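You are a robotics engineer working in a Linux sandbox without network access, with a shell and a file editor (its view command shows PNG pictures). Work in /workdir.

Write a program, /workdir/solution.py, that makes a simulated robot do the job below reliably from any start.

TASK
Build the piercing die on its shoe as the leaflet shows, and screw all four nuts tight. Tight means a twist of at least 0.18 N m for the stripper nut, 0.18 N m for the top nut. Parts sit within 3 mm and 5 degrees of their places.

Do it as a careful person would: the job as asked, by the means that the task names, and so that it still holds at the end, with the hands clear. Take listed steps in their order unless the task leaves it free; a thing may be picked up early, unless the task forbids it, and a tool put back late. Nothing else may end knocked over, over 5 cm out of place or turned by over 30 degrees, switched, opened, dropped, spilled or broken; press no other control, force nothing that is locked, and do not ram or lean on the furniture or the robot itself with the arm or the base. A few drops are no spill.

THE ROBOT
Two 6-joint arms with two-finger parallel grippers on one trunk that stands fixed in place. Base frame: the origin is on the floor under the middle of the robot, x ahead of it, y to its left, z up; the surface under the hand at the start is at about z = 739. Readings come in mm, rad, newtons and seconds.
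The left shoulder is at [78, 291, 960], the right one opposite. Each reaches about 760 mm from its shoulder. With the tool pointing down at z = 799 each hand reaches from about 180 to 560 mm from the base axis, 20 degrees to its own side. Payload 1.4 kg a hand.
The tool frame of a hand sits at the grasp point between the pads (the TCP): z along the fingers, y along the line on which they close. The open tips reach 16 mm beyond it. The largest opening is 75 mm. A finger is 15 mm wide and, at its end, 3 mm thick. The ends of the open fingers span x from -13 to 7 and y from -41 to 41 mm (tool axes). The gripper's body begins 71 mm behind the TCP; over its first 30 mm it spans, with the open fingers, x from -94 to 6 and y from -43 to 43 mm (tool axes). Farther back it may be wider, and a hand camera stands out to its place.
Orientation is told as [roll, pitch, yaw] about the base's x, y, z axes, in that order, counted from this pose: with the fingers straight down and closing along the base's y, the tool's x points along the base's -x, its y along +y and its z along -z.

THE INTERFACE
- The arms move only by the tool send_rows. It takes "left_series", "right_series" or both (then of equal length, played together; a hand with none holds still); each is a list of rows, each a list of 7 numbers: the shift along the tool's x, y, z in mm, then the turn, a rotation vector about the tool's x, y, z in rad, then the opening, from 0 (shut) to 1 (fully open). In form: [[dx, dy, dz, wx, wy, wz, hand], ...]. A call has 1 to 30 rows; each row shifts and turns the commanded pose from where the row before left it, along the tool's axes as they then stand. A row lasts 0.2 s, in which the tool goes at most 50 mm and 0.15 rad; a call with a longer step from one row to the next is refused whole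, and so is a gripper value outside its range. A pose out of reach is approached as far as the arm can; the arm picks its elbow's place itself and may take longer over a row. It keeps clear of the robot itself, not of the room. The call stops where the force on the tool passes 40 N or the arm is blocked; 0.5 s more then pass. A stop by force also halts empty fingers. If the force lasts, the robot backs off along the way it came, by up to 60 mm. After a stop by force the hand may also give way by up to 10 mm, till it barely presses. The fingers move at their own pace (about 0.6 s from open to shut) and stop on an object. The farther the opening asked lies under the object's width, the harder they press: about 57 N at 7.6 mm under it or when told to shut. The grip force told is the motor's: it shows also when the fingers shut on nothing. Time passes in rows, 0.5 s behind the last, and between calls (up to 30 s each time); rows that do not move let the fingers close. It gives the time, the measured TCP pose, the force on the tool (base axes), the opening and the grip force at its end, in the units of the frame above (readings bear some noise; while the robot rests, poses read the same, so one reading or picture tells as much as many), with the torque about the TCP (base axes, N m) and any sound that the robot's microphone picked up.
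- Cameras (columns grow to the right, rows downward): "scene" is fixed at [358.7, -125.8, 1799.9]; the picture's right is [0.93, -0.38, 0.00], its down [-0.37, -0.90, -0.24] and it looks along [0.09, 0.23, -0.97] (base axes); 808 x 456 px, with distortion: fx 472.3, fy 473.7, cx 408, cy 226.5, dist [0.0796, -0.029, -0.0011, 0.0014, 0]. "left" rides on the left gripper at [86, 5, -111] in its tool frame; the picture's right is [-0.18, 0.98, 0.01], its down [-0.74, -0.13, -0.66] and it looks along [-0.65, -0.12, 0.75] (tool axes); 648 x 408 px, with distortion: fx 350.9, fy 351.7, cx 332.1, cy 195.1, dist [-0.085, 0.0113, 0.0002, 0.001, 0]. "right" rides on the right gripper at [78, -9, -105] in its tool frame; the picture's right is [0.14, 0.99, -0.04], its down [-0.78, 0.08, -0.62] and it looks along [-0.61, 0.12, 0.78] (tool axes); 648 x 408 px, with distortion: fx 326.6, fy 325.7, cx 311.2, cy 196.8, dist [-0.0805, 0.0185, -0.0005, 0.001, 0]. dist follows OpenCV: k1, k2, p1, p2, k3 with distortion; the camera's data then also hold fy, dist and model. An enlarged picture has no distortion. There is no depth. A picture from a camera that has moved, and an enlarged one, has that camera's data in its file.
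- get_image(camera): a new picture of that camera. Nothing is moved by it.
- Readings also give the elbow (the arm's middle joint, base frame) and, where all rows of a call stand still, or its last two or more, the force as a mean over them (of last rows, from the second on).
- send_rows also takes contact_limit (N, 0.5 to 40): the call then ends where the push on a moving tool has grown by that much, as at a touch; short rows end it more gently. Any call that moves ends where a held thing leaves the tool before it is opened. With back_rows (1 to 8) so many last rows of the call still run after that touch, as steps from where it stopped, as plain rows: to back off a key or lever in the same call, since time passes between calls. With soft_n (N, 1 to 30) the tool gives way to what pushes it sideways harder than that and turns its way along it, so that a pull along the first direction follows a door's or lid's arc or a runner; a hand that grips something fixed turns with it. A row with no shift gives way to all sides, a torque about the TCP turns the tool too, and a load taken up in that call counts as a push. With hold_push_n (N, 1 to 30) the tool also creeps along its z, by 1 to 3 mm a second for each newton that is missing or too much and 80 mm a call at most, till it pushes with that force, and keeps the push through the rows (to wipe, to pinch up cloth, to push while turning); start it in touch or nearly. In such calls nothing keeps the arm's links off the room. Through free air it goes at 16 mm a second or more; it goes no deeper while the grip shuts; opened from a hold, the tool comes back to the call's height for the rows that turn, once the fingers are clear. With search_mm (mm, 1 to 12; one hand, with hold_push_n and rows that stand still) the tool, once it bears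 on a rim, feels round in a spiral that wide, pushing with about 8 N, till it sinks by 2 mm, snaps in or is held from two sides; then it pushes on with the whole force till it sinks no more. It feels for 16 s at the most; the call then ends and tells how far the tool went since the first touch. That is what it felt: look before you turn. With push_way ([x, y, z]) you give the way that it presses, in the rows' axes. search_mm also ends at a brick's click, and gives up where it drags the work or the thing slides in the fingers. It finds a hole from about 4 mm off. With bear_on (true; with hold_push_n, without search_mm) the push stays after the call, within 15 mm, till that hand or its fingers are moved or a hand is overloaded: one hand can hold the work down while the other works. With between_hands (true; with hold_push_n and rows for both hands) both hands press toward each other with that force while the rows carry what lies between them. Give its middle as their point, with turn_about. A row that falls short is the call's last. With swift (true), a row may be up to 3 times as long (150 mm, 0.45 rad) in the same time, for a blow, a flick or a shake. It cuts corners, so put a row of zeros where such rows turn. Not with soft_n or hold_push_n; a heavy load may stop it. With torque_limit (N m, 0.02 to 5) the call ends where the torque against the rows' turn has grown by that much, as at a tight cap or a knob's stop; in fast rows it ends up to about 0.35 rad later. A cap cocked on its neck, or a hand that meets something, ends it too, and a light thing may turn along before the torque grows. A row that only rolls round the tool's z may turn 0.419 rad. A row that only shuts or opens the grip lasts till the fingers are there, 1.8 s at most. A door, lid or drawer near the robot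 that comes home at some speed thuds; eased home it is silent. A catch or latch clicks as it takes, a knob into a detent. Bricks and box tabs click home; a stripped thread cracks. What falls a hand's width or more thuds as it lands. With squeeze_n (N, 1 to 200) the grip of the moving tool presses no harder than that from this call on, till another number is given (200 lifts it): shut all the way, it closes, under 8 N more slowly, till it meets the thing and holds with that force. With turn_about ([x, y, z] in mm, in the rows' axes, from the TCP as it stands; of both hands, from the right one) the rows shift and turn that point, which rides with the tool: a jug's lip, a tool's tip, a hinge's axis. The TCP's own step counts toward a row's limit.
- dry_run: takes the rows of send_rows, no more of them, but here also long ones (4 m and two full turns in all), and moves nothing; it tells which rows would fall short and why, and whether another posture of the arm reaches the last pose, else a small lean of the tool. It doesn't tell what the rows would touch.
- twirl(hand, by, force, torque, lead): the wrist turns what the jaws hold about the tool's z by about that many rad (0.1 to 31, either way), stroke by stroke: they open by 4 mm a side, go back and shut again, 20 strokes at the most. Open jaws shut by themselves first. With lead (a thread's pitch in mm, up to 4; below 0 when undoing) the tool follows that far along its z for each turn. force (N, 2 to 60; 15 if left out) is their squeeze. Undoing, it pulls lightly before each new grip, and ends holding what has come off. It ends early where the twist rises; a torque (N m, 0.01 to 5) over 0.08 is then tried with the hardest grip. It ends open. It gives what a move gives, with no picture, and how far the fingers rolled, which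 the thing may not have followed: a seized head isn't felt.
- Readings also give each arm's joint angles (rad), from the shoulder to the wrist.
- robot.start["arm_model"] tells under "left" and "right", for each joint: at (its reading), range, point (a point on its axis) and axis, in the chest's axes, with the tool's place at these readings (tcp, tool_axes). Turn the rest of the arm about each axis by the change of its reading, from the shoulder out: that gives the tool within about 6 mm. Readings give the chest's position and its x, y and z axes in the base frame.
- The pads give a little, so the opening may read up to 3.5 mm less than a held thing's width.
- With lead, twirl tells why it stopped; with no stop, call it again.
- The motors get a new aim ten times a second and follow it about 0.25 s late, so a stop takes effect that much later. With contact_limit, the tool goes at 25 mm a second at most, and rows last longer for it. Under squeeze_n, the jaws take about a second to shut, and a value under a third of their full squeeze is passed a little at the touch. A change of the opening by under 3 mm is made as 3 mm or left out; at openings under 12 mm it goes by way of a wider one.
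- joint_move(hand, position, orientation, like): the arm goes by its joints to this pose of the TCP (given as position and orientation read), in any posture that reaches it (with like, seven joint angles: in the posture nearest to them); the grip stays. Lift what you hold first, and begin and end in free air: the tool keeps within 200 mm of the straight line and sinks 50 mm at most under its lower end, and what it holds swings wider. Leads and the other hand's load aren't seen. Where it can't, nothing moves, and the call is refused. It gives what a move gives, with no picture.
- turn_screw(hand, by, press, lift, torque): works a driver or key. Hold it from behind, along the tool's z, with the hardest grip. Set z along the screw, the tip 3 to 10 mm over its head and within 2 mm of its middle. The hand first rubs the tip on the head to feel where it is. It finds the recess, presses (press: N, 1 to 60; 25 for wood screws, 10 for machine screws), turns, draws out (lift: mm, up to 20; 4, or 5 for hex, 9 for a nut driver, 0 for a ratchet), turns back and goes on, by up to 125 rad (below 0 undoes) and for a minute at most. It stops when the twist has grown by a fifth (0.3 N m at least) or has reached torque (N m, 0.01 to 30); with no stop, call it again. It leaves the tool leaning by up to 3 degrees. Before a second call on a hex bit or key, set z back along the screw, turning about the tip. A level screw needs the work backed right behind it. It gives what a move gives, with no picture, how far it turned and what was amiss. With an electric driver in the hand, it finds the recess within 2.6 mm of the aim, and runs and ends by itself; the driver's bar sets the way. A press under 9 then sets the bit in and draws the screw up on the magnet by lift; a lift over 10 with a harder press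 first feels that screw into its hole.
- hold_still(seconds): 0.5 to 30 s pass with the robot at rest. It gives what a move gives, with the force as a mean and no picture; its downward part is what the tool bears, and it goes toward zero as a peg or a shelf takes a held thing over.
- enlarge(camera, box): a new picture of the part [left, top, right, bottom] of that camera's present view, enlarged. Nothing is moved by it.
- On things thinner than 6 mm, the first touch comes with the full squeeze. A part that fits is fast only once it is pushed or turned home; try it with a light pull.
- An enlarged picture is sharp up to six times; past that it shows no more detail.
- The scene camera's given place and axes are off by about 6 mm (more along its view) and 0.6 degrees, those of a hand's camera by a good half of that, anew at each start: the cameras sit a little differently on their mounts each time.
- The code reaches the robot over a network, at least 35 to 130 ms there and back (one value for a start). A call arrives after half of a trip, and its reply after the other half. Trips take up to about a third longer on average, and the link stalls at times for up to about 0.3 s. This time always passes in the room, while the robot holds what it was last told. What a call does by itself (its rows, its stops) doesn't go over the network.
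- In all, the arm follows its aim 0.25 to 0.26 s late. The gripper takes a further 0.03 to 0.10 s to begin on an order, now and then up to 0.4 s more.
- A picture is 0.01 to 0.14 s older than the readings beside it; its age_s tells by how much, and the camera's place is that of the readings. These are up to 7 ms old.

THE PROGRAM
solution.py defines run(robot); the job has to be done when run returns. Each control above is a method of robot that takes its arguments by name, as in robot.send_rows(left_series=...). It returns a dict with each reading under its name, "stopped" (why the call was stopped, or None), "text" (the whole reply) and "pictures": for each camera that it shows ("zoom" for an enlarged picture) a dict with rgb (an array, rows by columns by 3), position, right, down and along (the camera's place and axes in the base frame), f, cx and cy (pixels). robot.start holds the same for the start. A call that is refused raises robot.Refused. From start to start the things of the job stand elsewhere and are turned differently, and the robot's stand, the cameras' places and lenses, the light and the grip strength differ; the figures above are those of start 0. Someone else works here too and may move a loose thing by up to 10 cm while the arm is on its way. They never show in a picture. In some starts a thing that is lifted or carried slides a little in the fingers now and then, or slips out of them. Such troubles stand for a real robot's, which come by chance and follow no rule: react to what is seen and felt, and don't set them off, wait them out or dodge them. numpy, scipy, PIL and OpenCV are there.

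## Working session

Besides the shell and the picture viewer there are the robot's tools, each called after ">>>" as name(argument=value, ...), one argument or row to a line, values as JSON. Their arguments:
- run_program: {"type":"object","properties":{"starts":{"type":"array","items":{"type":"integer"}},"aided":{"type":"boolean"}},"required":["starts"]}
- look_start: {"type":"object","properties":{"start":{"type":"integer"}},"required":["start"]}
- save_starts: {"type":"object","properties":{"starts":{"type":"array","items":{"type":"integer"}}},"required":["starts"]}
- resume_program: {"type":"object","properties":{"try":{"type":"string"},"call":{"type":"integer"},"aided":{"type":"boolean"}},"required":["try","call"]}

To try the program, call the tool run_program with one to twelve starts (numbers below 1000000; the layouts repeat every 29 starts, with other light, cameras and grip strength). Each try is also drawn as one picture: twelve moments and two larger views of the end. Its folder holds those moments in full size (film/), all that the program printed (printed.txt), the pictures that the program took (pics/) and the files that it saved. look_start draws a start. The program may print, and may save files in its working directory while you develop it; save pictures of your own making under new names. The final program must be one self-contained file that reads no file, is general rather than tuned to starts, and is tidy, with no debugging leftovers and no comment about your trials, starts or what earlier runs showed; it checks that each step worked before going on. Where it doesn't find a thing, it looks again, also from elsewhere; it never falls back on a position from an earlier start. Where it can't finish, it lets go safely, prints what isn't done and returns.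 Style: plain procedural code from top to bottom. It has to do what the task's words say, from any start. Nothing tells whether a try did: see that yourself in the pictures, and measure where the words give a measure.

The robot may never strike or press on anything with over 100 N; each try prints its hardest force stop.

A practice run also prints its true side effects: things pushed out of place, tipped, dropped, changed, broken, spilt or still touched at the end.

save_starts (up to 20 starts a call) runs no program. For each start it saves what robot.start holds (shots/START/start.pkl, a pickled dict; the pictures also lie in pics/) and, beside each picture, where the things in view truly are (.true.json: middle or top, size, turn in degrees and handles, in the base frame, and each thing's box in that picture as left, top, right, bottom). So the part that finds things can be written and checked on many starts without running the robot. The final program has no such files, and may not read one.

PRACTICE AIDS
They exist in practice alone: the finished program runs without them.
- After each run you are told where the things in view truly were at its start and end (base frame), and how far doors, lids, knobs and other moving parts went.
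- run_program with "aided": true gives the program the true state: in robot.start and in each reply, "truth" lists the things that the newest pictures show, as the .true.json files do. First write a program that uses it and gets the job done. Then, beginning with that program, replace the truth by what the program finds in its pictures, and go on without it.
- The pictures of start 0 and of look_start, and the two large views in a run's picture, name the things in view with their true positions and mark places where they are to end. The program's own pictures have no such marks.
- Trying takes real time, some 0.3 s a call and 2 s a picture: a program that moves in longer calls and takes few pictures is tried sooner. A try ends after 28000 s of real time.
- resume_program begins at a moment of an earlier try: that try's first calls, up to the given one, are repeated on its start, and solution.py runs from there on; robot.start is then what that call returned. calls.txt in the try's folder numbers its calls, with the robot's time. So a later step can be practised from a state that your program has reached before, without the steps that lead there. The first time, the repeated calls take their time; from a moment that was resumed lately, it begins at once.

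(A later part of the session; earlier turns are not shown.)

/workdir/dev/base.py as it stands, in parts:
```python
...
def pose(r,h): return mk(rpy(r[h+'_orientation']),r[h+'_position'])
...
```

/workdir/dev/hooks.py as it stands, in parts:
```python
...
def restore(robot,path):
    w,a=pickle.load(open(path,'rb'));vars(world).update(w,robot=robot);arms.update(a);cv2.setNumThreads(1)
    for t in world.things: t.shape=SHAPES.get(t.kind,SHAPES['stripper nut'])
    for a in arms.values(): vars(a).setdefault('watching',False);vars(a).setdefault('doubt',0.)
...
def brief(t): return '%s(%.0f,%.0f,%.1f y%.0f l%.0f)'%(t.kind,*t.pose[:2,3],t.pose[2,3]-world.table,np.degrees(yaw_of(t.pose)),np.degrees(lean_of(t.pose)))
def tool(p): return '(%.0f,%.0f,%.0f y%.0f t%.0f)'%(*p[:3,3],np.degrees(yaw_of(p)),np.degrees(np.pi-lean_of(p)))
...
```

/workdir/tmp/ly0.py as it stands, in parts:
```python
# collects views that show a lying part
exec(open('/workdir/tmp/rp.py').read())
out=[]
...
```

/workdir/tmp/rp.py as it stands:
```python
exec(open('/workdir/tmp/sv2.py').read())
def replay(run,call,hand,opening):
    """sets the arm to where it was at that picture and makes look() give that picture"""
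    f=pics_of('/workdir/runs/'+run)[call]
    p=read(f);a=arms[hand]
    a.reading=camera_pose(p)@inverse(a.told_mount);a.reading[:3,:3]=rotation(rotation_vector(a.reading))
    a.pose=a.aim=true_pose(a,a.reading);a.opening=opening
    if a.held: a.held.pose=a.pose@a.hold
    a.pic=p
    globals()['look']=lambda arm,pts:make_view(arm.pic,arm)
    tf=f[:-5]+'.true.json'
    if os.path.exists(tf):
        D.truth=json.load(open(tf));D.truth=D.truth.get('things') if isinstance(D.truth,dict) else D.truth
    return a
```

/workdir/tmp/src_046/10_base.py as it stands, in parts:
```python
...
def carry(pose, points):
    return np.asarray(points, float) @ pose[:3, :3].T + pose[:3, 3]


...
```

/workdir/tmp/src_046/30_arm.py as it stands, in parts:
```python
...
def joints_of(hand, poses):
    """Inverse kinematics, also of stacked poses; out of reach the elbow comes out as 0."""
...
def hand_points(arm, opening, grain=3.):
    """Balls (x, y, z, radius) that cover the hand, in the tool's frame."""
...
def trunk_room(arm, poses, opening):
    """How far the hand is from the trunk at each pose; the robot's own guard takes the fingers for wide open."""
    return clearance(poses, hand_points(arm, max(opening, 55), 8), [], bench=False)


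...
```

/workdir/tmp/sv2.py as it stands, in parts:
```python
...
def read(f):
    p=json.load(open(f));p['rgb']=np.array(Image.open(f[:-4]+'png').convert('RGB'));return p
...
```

View /workdir/tmp/a.png

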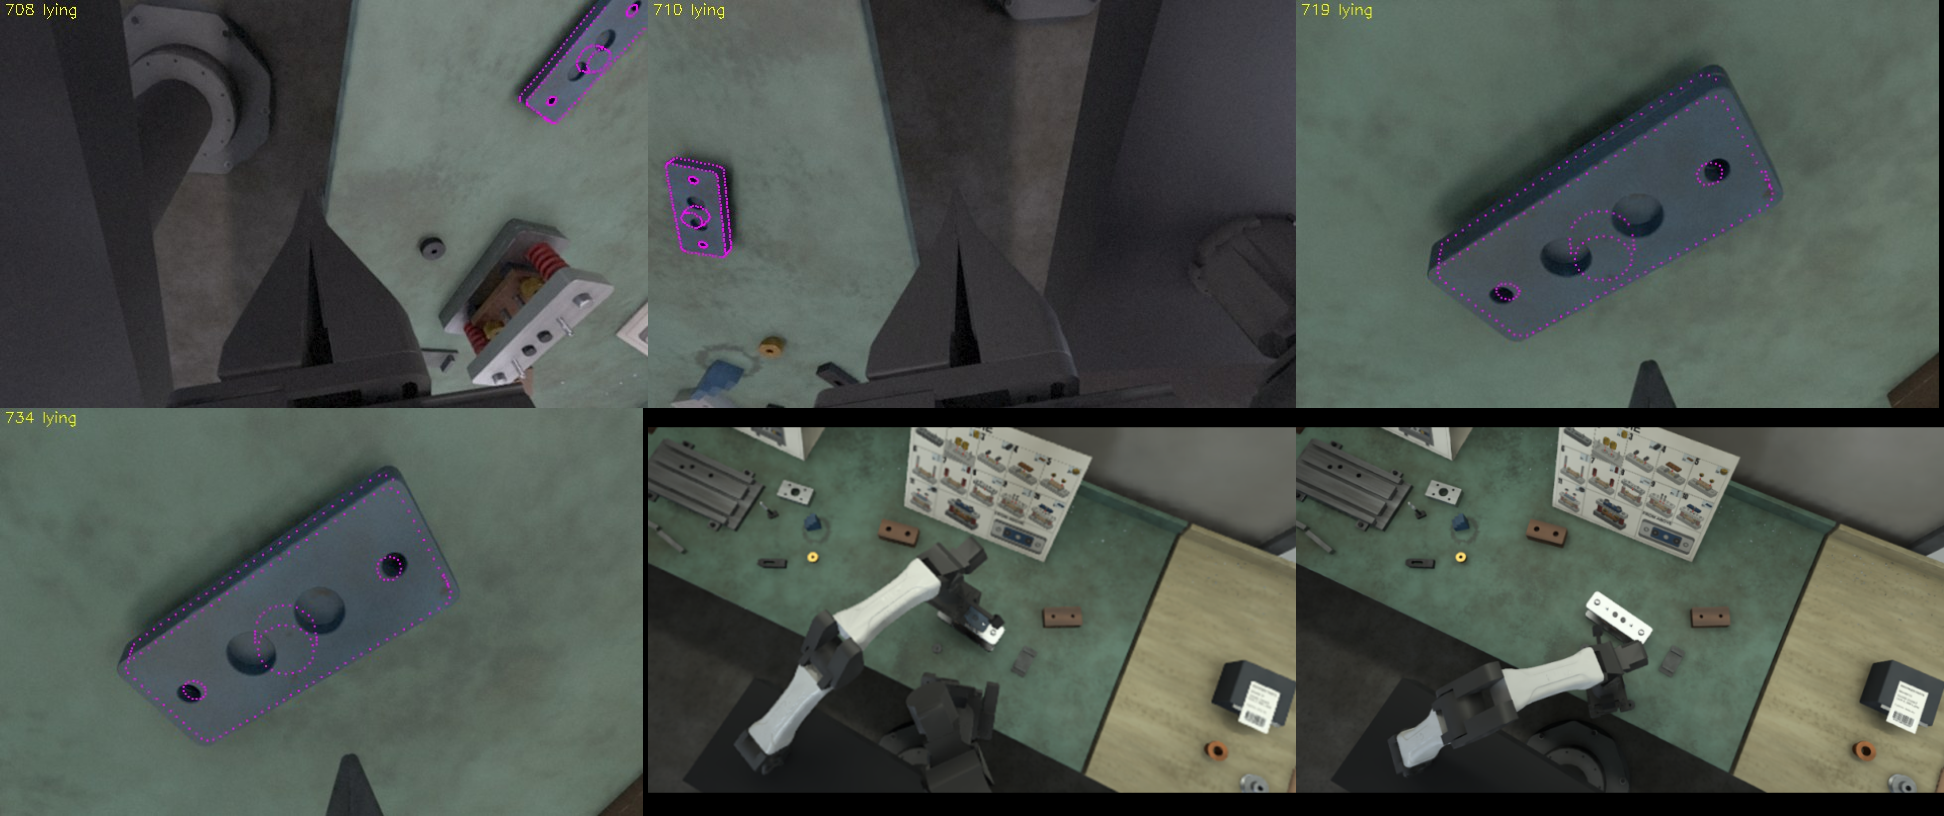

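```bash
cd /workdir && python3 dev/sh.py 3 046_start71 742 743 744; grep -n "^\[1182\|^\[1185" runs/046_start71/log.txt | cut -c200-700; cat > tmp/u4.py <<'E'
exec(open('/workdir/tmp/rp.py').read())
restore(None,'/workdir/runs/046_start71/state_17.pkl')
print(world.table,world.scale,[brief(t) for t in world.things if t.seat is None])
for c in (1178,1181,1184):
    a=replay('046_start71',c,'right',45)
    b=hand_points(a,45);p=carry(a.pose,b[:,:3]);h=p[:,2]-b[:,3]-world.table
    print(c,tool(a.pose),a.pose[:3,2],'tip',h[b[:,3]==0].min(),'body',h[b[:,3]>0].min(),b[b[:,3]>0][h[b[:,3]>0].argmin()],p[b[:,3]>0][h[b[:,3]>0].argmin()],joints_of('right',a.pose),trunk_room(a,a.pose[None],45))
print(np.degrees(a.offset))
E
python3 tmp/u4.py
```

```text
ed in row 4 (right hand)': 'the force on the tool passed its limit at 40 N (the readings are from after the stop); the commanded pose is now the measured one'}
ed in row 3 (right hand)': 'the force on the tool passed its limit at 55 N (the readings are from after the stop); the commanded pose is now the measured one'}
738.1532850167681 1.08082128478491 ['rack(555,196,0.0 y97 l0)', 'rack(545,-261,-0.0 y84 l0)', 'stand(441,178,0.0 y85 l0)', 'top nut(337,214,-0.0 y-0 l0)']
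1178 (289,-45,792 y-70 t39) [-0.22  0.6  -0.77] tip 38.89415377200521 body 48.70675226946037 [-80. -36. -76.  13.] [ 293.42 -160.35  799.86] [ 0.42  0.58  2.    0.26  0.69 -1.66] [30.]
1181 (286,-41,769 y-70 t40) [-0.22  0.61 -0.76] tip 15.841112433730814 body 23.64075898297631 [-80. -36. -76.  13.] [ 289.62 -156.6   774.79] [ 0.43  0.67  2.01  0.14  0.7  -1.68] [30.]
1184 (281,-42,759 y-70 t40) [-0.23  0.61 -0.76] tip 5.565524615168783 body 13.068066518940668 [-80.  36. -76.  13.] [ 352.98 -133.37  764.22] [ 0.43  0.71  2.01  0.13  0.7  -1.68] [30.]
[ 1.18  0.03  0.21  1.21 -1.55  1.95]
```

View /workdir/tmp/a.png

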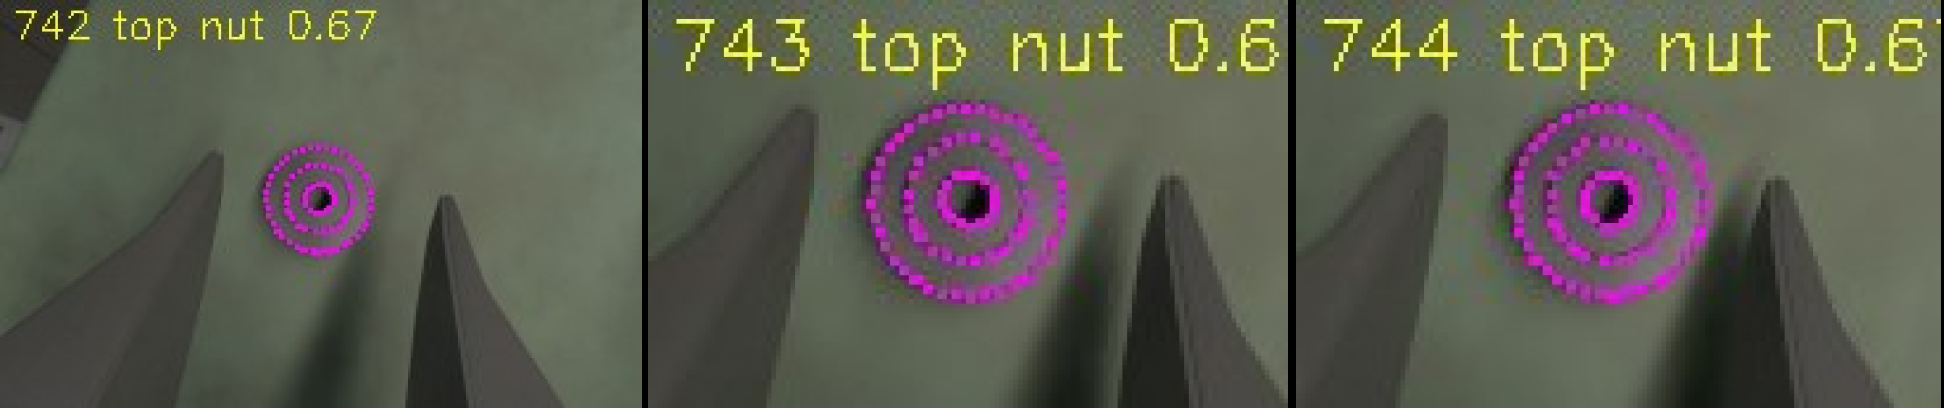

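```bash
cd /workdir && cat > tmp/u5.py <<'E'
import re,glob,collections
import numpy as np
Z=collections.defaultdict(list)
for f in sorted(glob.glob('runs/04[1-6]*/log.txt')):
    L=open(f).read().split('\n');z0=None
    for l in L:
        m=re.search(r'GRIP ([a-z ]+)\((\S+),(\S+),(\S+) y\S+ l(\d+)',l)
        if m: z0=float(m[4]);lean=int(m[5])
        m=re.search(r'gripped \S+ of \S+ ([a-z ]+)\((\S+),(\S+),(\S+) y',l)
        if m: Z[m[1]+(' F' if lean>30 else '')].append(float(m[4])-z0)
for k,v in sorted(Z.items()): print(k,len(v),np.percentile(v,[0,5,50,95,100]).round(1))
n=0
for f in sorted(glob.glob('runs/03[6-9]*/log.txt')+glob.glob('runs/04[0-6]*/log.txt')):
    L=open(f).read().split('\n')
    for i,l in enumerate(L):
        if ' FIT ' in l: kind=l.split('FIT ')[1]
        if 'GRIP' in l: g=l
        if 'gripped' in l: gi=l;n+=1
        if 'left the tool' in l and '!' in l:
            t=next((x for x in L[i:] if 'TRUTH' in x),'');s=next((x for x in L[i:] if 'SEEK' in x),'')
            d=next((x for x in L[i:] if 'DONE' in x or 'RAISE build' in x),'')
            print(f[5:-8],l.split()[0],kind,'w',gi.split()[5],re.search(r'row \d+',l)[0],'dcall',int(l[1:].split()[0])-int(gi[1:].split()[0]),s[s.find('('):],t[t.find('[(')+1:].replace('.0',''),'->',d[:28])
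print(n)
E
python3 tmp/u5.py; cat dev/drop.py
```

```text
backing plate 31 [-3.8 -3.2 -0.1  3.5  7.5]
die button 78 [-5.9 -3.4 -0.3  2.6  3.2]
die spring 89 [-6.1 -2.6  0.4  5.4  7.2]
die spring F 21 [0.8 0.9 2.5 5.7 7.1]
guide pillar 85 [-6.5 -4.9 -1.2  0.8  4.3]
guide pillar F 2 [-10.2  -9.4  -2.6   4.2   5. ]
headed punch 76 [-2.9 -2.4 -0.4  1.5  4.7]
headed punch F 2 [-15.  -14.4  -9.2  -4.1  -3.5]
punch plate 66 [-3.4 -2.3 -0.4  2.1  3.3]
strip guide 84 [-4.9 -3.2 -0.5  1.7  5.7]
strip guide F 3 [-3.2 -3.  -1.6 -1.2 -1.2]
stripper nut 80 [-6.8 -3.4 -0.2  4.2  9.8]
stripper nut F 1 [-1.3 -1.3 -1.3 -1.3 -1.3]
stripper plate 44 [-5.  -4.  -1.2  3.4  3.8]
top nut 68 [-3.8 -1.8  1.   5.4  7.3]
top nut F 2 [0.7 1.  3.5 6.  6.3]
036_start15 [431 die spring -66 w 22.87 row 1 dcall 112 (702,-326,12.8 y-146 l90) ([478, 6, 777], 0), ([673, -352, 745], 90)] -> 
036_start15 [463 die spring -66 w 22.87 row 4 dcall 3 (693,-277,38.5 y-148 l86) ([478, 6, 777], 0), ([673, -352, 745], 90)] -> 
036_start2 [187 strip guide -36 w 46.87 row 9 dcall 3 (449,84,43.7 y-29 l7) ([432, 118, 745], 0), ([487, -82, 768], 0)] -> [223 352] DONE strip guide -
038_start16 [129 strip guide 36 w 43.95 row 8 dcall 3 (414,-36,43.8 y109 l2) ([287, 85, 755], 0), ([383, -82, 755], 0)] -> [171 281] DONE strip guide 3
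038_start16 [406 punch plate 0 w 49.94 row 12 dcall 3 (413,78,111.7 y-75 l0) ([389, 69, 766], 0)] -> [441 606] DONE punch plate 0
038_start3 [165 strip guide -36 w 45.66 row 7 dcall 3 (442,28,52.0 y105 l1) ([393, 71, 748], 0), ([493, 76, 771], 0)] -> [203 347] DONE strip guide -
041_start32 [1258 top nut -36 w 26.53 row 17 dcall 130   -> [1270 1704] DONE top nut -36
041_start34 [1241 top nut -36 w 24.27 row 19 dcall 104 (477,151,93.4 y176 l0) ([489, 155, 849], 0)] -> [1408 2151] RAISE build Unfi
041_start46 [945 stripper nut -36 w 23.76 row 14 dcall 21   -> 
042_start72 [258 die spring 66 w 23.7 row 16 dcall 3 (325,-48,45.4 y-35 l29) ([327, -72, 752], 90), ([501, -330, 764], 0)] -> [356 585] DONE die spring 66
042_start77 [322 die spring 66 w 23.18 row 7 dcall 3 (300,294,47.9 y-33 l0) ([248, 340, 762], 0), ([433, -277, 762], 0)] -> [363 659] DONE die spring 66
043_start24 [1454 top nut 36 w 24.64 row 14 dcall 85 (358,-36,96.1 y-22 l1) ([314, -51, 844], 0), ([384, -51, 844], 0)] -> [1605 2178] DONE top nut 36 
043_start26 [303 stripper plate 0 w 46.72 row 4 dcall 3 (428,130,60.4 y73 l1) ([422, 179, 760], 0)] -> [339 515] DONE stripper plat
046_start58 [1030 backing plate 0 w 18.01 row 6 dcall 3 (530,268,73.9 y70 l2) ([473, 324, 749], 180)] -> [2562 3914] RAISE build Unfi
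046_start70 [452 stripper nut -36 w 25.36 row 7 dcall 3 (422,-209,31.7 y32 l1) ([436, -226, 754], 90), ([423, -94, 792], 0)] -> [629 1089] DONE stripper nut
046_start70 [1003 top nut 36 w 27.51 row 16 dcall 3 (395,-287,72.0 y105 l0) ([645, 61, 748], 0), ([411, -286, 755], 90)] -> [1175 1949] DONE top nut 36 
046_start71 [1108 top nut 36 w 27.67 row 6 dcall 3 (372,151,53.5 y23 l4) ([378, 177, 747], 0), ([468, -72, 853], 0)] -> [1226 2003] RAISE build Unfi
046_start74 [230 strip guide 36 w 43.8 row 7 dcall 3 (406,-43,40.0 y111 l2) ([287, 85, 755], 0), ([371, -95, 757], 90)] -> [339 601] DONE strip guide 3
046_start76 [276 strip guide 36 w 45.51 row 7 dcall 3 (452,-303,94.4 y-177 l0) ([453, 23, 767], 0), ([412, -322, 747], 90)] -> [381 659] DONE strip guide 3
994
# practice harness: lays parts down on purpose, to try the recovery
def drop(kind,tilt,height):
    if lacking(kind): seek(kind,None)
    th=min(loose(kind),key=lambda t:t.pose[0,3]-abs(t.pose[1,3])/3)
    S,room=free_spots(th,25);order=np.argsort(length(S[:,:2,3]-[400,0])-12*room)
    for i in order[:20]:
        g=best_grasp(th,S[i],15,True)
        if g: break
    arm=g.arm;grip_part(g);lift_part(arm)
    p=g.goal@inverse(arm.hold);p=turned(p,-(tilt-(np.pi-lean_of(p)))*p[:3,1])
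    p=shifted(p,(world.table+height-carry(p@inverse(arm.pose),box_corners(th))[:,2].min())*UP)
    p=shifted(p,max(0,8-clearance(p[None],body_points(arm),obstacles(th))[0])*UP)
    travel(arm,p);arm.held=None;set_grip(arm,75);log('DROPPED',kind);rise_clear(arm)
    return th
def recover(kind,tilt,height):
    try: lost=drop(kind,tilt,height)
    except (Missing,Unfinished) as e: log('NODROP',kind);return
    world.things=obstacles(lost)
    for i in range(7):
        try:
            empty_hands()
            seek(kind,lost);th=world.things[-1]
            if lean_of(th.pose)<.6: where(kind);log('RECOVERED',kind,i);return
            choose_grasp(kind,world.shoe.pose,30)
        except Missing as m: lost=m.args[0];world.things=obstacles(lost)
        except Unfinished as e:
            log('UNREC',kind,e);return
    log('UNREC',kind)
_place=place_part
def place_part(step,*a):
    if step.kind in D.drops:
        D.drops.remove(step.kind);raise Missing(drop(step.kind,.9,8))
    return _place(step,*a)
def test(robot):
    start_up(robot);get_bearings();survey()
    for kind,tilt,height in D.small: recover(kind,tilt,height)
    for step in STEPS[4:8]:
        base=fitted(step.base)[0]
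        for place in sorted(step.places,key=lambda x:-carry(base.pose,[x,0,0])[0]): build(step,place)
```

```bash
cd /workdir && W() { awk -v a=$2 -v b=$3 '{n=substr($1,2)+0} n>=a && n<=b' runs/$1/log.txt | grep -vE "two |cross |  fit " | sed 's/  */ /g' | cut -c1-${4:-150}; echo; }; W 046_start59 1160 1190; W 046_start74 1233 1243;  W 046_start76 283 293; grep stroke runs/046_start74/log.txt | sed -n '24,30p' | cut -c1-140; grep stroke runs/046_start60/log.txt | tail -17 | cut -c1-140 | awk 'NR%4==0'
```

```text
[1161 1798] steer 3 [ 1.1 0.2 -3.5 0.4 -0.3 -0.1]
[1164 1801] steer 3 [-2. -2.3 2.6 -0.5 0.6 0.2]
[1167 1810] stroke 2.97 35 twist 0.020 F [-0.41 0. -0.22] (469,-9,871 y-51 t11) shoe(479,28,0.1 y83 l0)
[1171 1815] height 3.98 832 ERR [-1. 0.6 -0.8] tilt 0
[1172 1817] steer 1 [-0.4 -0.3 -0.9 1. -1. 0.3]
[1173 1818] steer 1 [ 0.6 0.4 1.7 0.3 -0.5 0.2]
[1176 1825] stroke 2.97 35 twist 0.060 F [ 2.73 2.98 -3.33] (477,-10,883 y-50 t10) shoe(485,25,2.7 y83 l1)
[1178 1830] ! send_rows None {'right hand out of reach, approached as far as the arm can': 'row 13 (row 13: joint 4 at its end (1 is at the shoulder);
[1180 1830] height 3.19 833 ERR [ 0.1 0.6 -0.6] tilt 0
[1181 1832] ! send_rows None {'right hand out of reach, approached as far as the arm can': 'row 3 (row 3: joint 4 at its end (1 is at the shoulder); s
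[1183 1834] steer 3 [-4.1 -3.2 -2.4 -0.1 -0.1 -0.4]
[1186 1837] steer 3 [-3.8 -4.8 -1.4 -0.6 0.9 -0.2]
[1187 1839] RAISE screw_down Unfinished the fingers do not get round the top nut at screw_down 523
[1187 1839] FIT top nut 36
[1189 1844] travel right (471,-16,929 y10 t25) miss [-3.5 -3.1 -3.6 -0.8 1.2 0.1]

[1236 2003] steer 3 [-3.1 -2.1 -2.5 -0.1 1. -0.1]
[1239 2006] steer 2 [-2.5 -1.5 4.7 -0.2 -0.2 -0.3]
[1241 2007] steer 1 [10.7 -0.9 2.7 -0. -2.3 0.2]
[1243 2012] RAISE grip_part Unfinished the fingers do not get round the top nut at grip_part 96
[1243 2012] FIT top nut -36
[1243 2012] GRIP top nut(463,-43,-3.2 y0 l0) left cost 7.35 take (463,-44,760 y-150 t0) give (485,117,863 y83 t0)

[285 467] steer 2 [-0.9 0.7 0.5 0.1 -0.1 0.3]
[289 470] steer 3 [-1.7 0. 5.4 0.3 1.1 -0.2]
[291 472] steer 1 [-2.6 -0.2 6.6 0.4 1.3 -0.2]
[293 475] RAISE grip_part Unfinished the fingers do not get round the strip guide at grip_part 96
[293 475] FIT strip guide 36
[293 475] RAISE choose_grasp Unfinished a fallen strip guide cannot be stood up at choose_grasp 17

[683 1204]   stroke 0.55 200 twist 0.410 F [ 0.11 -0.19  0.28] (481,113,803 y-38 t5) shoe(484,79,0.6 y-86 l0)
[1075 1740]   stroke 2.79 35 twist 0.030 F [-1.69  0.95 -0.46] (486,41,871 y-110 t10) shoe(487,78,2.1 y-87 l0)
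[1084 1754]   stroke 2.79 35 twist 0.060 F [-3.72  2.23 -2.04] (488,42,871 y-110 t10) shoe(487,79,1.8 y-87 l0)
[1094 1772]   stroke 2.79 35 twist 0.040 F [-3.71  1.84 -0.89] (487,43,871 y-110 t11) shoe(486,80,1.0 y-87 l0)
[1105 1790]   stroke 2.79 35 twist 0.090 F [-0.2  -0.03 -0.47] (488,41,870 y-110 t10) shoe(486,79,0.7 y-87 l0)
[1113 1805]   stroke 2.79 35 twist 0.070 F [ 4.37 -2.77  0.51] (489,44,867 y-109 t11) shoe(487,80,1.9 y-87 l0)
[1121 1820]   stroke 2.79 35 twist 0.060 F [ 1.81 -0.77 -0.1 ] (484,45,867 y-110 t10) shoe(486,80,1.3 y-87 l0)
[1086 1635]   stroke 2.62 35 twist 0.040 F [ 0.26  0.32 -0.4 ] (478,-7,865 y-40 t19) shoe(483,-49,-0.0 y-87 l0)
[1118 1690]   stroke 2.62 35 twist 0.050 F [ 0.37  0.15 -1.12] (478,-7,861 y-40 t19) shoe(484,-49,0.2 y-87 l0)
[1153 1747]   stroke 2.62 35 twist 0.020 F [ 0.09  0.17 -0.83] (479,-10,862 y-40 t20) shoe(483,-49,-0.1 y-87 l0)
[1188 1802]   stroke 2.62 35 twist 0.000S F [-1.74 -0.92  0.04] (480,-11,862 y41 t20) shoe(483,-49,0.2 y-87 l0)
```

```bash
cd /workdir && cat > dev/W <<'E'
#!/bin/bash
awk -v a=$2 -v b=$3 '{n=substr($1,2)+0} n>=a && n<=b' /workdir/runs/$1/log.txt | grep -vE "${5:-two |cross |  fit }" | sed 's/  */ /g' | cut -c1-${4:-150}; echo
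E
chmod +x dev/W; dev/W 046_start59 1136 1161 110; grep "^\[1178" runs/046_start59/log.txt | cut -c80-500; dev/W 046_start74 1076 1106 110; dev/W 046_start74 1229 1241 150 xxx; dev/W 046_start76 281 291 150 xxx; grep CALIB runs/046_start{59,74}/log.txt | cut -c1-200
```

```text
[1136 1762] miss [ 0.7 -0.1 -6.2 1.5 -1.3 92.5] axis [ 0. 0. -5.7] push -1.59 ERR [-1.2 -0.3 0.4] tilt 0
[1137 1764] nut started
[1140 1772] travel right (465,-10,899 y120 t10) miss [ 0.4 0.3 -0.2 0.6 -1. -0.1]
[1145 1777] steer 3 [-0.1 0.3 2.3 0.1 -0.1 -0. ]
[1147 1777] height 4.78 830 ERR [-0.9 -0.2 -1. ] tilt 0
[1148 1778] steer 1 [-0.5 0.4 1.2 0.1 -0.2 0.1]
[1151 1782] steer 3 [ 2.5 1.3 0.9 0.4 -0.6 -0.1]
[1154 1788] stroke 2.97 35 twist 0.060 F [ 1.01 0.81 -1.04] (470,-12,871 y-50 t10) shoe(479,23,1.8 y80 l1)
[1158 1794] height 5.21 831 ERR [0.6 0.6 0.4] tilt 0
[1161 1798] steer 3 [ 1.1 0.2 -3.5 0.4 -0.3 -0.1]

the arm can': 'row 13 (row 13: joint 4 at its end (1 is at the shoulder); short by 2.0 mm and 0.07 rad)'}
[1079 1745] height 4.83 717 ERR [ 0.5 0.2 -1.8] tilt 0
[1080 1747] steer 1 [ 0.6 -0.7 -0.6 -0. 0.5 0.4]
[1081 1748] steer 1 [ 0.2 0.4 -0.1 -0.1 -0.1 -0.2]
[1084 1754] stroke 2.79 35 twist 0.060 F [-3.72 2.23 -2.04] (488,42,871 y-110 t10) shoe(487,79,1.8 y-87 l0)
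[1088 1760] height 5.06 718 ERR [ 0.5 0.1 -1.6] tilt 0
[1089 1762] steer 1 [ 0.7 -1.1 -2.8 0. -0.1 -0. ]
[1091 1764] steer 2 [-0.5 -0.8 1.9 -0.1 -0.2 -0.1]
[1094 1772] stroke 2.79 35 twist 0.040 F [-3.71 1.84 -0.89] (487,43,871 y-110 t11) shoe(486,80,1.0 y-87 l0)
[1098 1777] height 5.09 719 ERR [-0.1 -0.3 -0.6] tilt 0
[1099 1779] steer 1 [ 0.1 -1.2 -2.7 0. 0.3 0.5]
[1102 1782] steer 3 [-1.1 1.8 -1.2 0.3 0.4 0.1]
[1105 1790] stroke 2.79 35 twist 0.090 F [-0.2 -0.03 -0.47] (488,41,870 y-110 t10) shoe(486,79,0.7 y-87 l0)

[1229 1996] fit [734] punch plate share 0.81 333 d [ 2.04 0.33 0.8 -0.32 -0.12 -1.79]
[1229 1996] fit [735] punch plate share 0.81 333 d [ 2.04 0.33 0.8 -0.32 -0.12 -1.79]
[1229 1996] fit [736] punch plate share 0.81 333 d [ 2.04 0.33 0.8 -0.32 -0.12 -1.79]
[1231 1996] height 0.06 737 ERR [ 0.3 -0.1 -0.6] tilt 0
[1231 1996] DONE top nut 36 wall 5385
[1231 1996] CHECKPOINT 17 call 1231
[1231 1996] FIT top nut -36
[1231 1996] GRIP top nut(459,-49,-0.0 y0 l0) left cost 4.77 take (456,-50,763 y30 t25) give (483,113,863 y53 t25)
[1232 1999] travel left (456,-50,801 y30 t25) miss [-2.3 0.3 2.7 -0.2 0.5 -0.9]
[1233 1999] fit [738] top nut share 0.89 108 d [3.45 1.24 0.49 0. 0. 0. ]
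[1233 1999] fit [739] top nut share 0.89 108 d [3.39 1.22 0.54 0. 0. 0. ]
[1233 1999] fit [740] top nut share 0.88 108 d [3.46 1.25 0.48 0. 0. 0. ]
[1236 2003] steer 3 [-3.1 -2.1 -2.5 -0.1 1. -0.1]
[1237 2003] fit [741] top nut share 0.87 117 d [-0.54 1.47 -1.27 0. 0. 0. ]
[1239 2006] steer 2 [-2.5 -1.5 4.7 -0.2 -0.2 -0.3]
[1240 2006] fit [742] top nut share 0.86 118 d [ 1.72 2.84 -2.43 -0. 0. -0. ]
[1241 2007] steer 1 [10.7 -0.9 2.7 -0. -2.3 0.2]

[281 457] fit [129] strip guide share 0.65 149 d [ 0.95 -1.03 -1.21 -1.09 0.13 -1.79]
[281 457] fit [130] strip guide share 0.18 149 d [ 0.09 0.28 0.09 -0.58 -0.5 -0.43]
[281 457] fit [131] strip guide share 0.15 155 d [ 0.24 -0.38 -0.04 0.33 -0.05 -2.15]
[281 457] fit [132] strip guide share 0.15 155 d [-0.42 0.44 -0.01 0.12 0.11 -0.18]
[281 457] fit [133] strip guide share 0.18 157 d [ 0.88 -0.22 -0.11 0.17 0.19 4.26]
[281 457] fit [134] strip guide share 0.23 158 d [ 0.47 -0.19 0. 0.12 -0.09 -0.15]
[281 457] fit [135] strip guide share 0.67 157 d [ 1.23 -0.79 -1.38 -0.85 0.27 -1.72]
[281 457] fit [136] strip guide share 0.23 157 d [ 0.22 -0.76 -0.24 -0.14 -0.2 0.21]
[281 457] fit [137] strip guide share 0.15 158 d [ 0.09 -0.13 -0.08 0.34 0.01 -2.42]
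[281 457] fit [138] strip guide share 0.14 158 d [-0.86 0.64 0.01 -0.25 0.33 -0.11]
[281 457] fit [139] strip guide share 0.18 155 d [ 1.75 -0.33 -0.04 0.05 0.07 4.48]
[281 457] fit [140] strip guide share 0.22 155 d [ 0.29 -0.13 -0.02 0.1 -0.1 -0.62]
[281 457] cand strip guide (397,-324,8.3 y-45 l90) w18 s1.000 (399,-325,0.0 y136 l19) w3 s1.000 (393,-322,14.5 y135 l19) w3 s1.000
[281 457] lying ['strip guide(397,-324,8.3 y-45 l90)', 'strip guide(399,-325,0.0 y136 l19)'] 141
[281 457] SEEK found strip guide(397,-324,8.3 y-45 l90)
[281 457] FIT strip guide 36
[281 457] GRIP strip guide(397,-324,8.3 y-45 l90) right cost 6.44 take (406,-333,750 y-45 t30) give (360,12,751 y90 t45)
[282 464] travel right (406,-333,793 y-45 t30) miss [ 1.6 -1.8 -2.3 -0.7 -0.4 -0. ]
[283 464] fit [142] strip guide share 0.68 152 d [-2.71 2.13 -3.72 -0. -0. -0.13]
[283 464] fit [143] strip guide share 0.68 152 d [-2.71 2.12 -3.77 -0. -0. -0.14]
[283 464] fit [144] strip guide share 0.69 152 d [-2.71 2.12 -3.74 -0. -0. -0.14]
[285 467] steer 2 [-0.9 0.7 0.5 0.1 -0.1 0.3]
[286 467] fit [145] strip guide share 0.84 151 d [ 0.65 1.32 -4.21 -0. -0. 0.6 ]
[289 470] steer 3 [-1.7 0. 5.4 0.3 1.1 -0.2]
[290 470] fit [146] strip guide share 0.91 151 d [-0.49 1.21 -2.26 -0. -0. 0.17]
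[291 472] steer 1 [-2.6 -0.2 6.6 0.4 1.3 -0.2]

runs/046_start59/log.txt:[36 51] CALIB left True 13 off [-0.    0.17  0.72 -1.49  2.33 -0.24] mount [ 5.62 -1.83 -0.93  0.07  0.44  0.07] k 1.0174 table 740.74 shoe(486,36,0.0 y82 l0)
runs/046_start59/log.txt:[69 98] CALIB right True 26 off [-0.69  1.78 -2.06  5.08 -1.44 -1.88] mount [ 3.33 -0.66  4.55 -0.01  0.21  0.18] k 1.0207 table 745.52 shoe(477,24,0.0 y81 l0)
runs/046_start74/log.txt:[38 56] CALIB left True 13 off [-0.    0.16  0.97 -1.15  1.15 -3.43] mount [0.43 2.16 0.12 0.12 0.03 0.01] k 0.9973 table 743.08 shoe(483,74,0.0 y-86 l0)
runs/046_start74/log.txt:[71 103] CALIB right True 26 off [ 0.98  0.49  0.72 -3.68 -0.43 -0.97] mount [-1.64  1.14  2.59 -0.11 -0.11 -0.  ] k 0.9956 table 742.62 shoe(485,78,0.0 y-86 l0)
```

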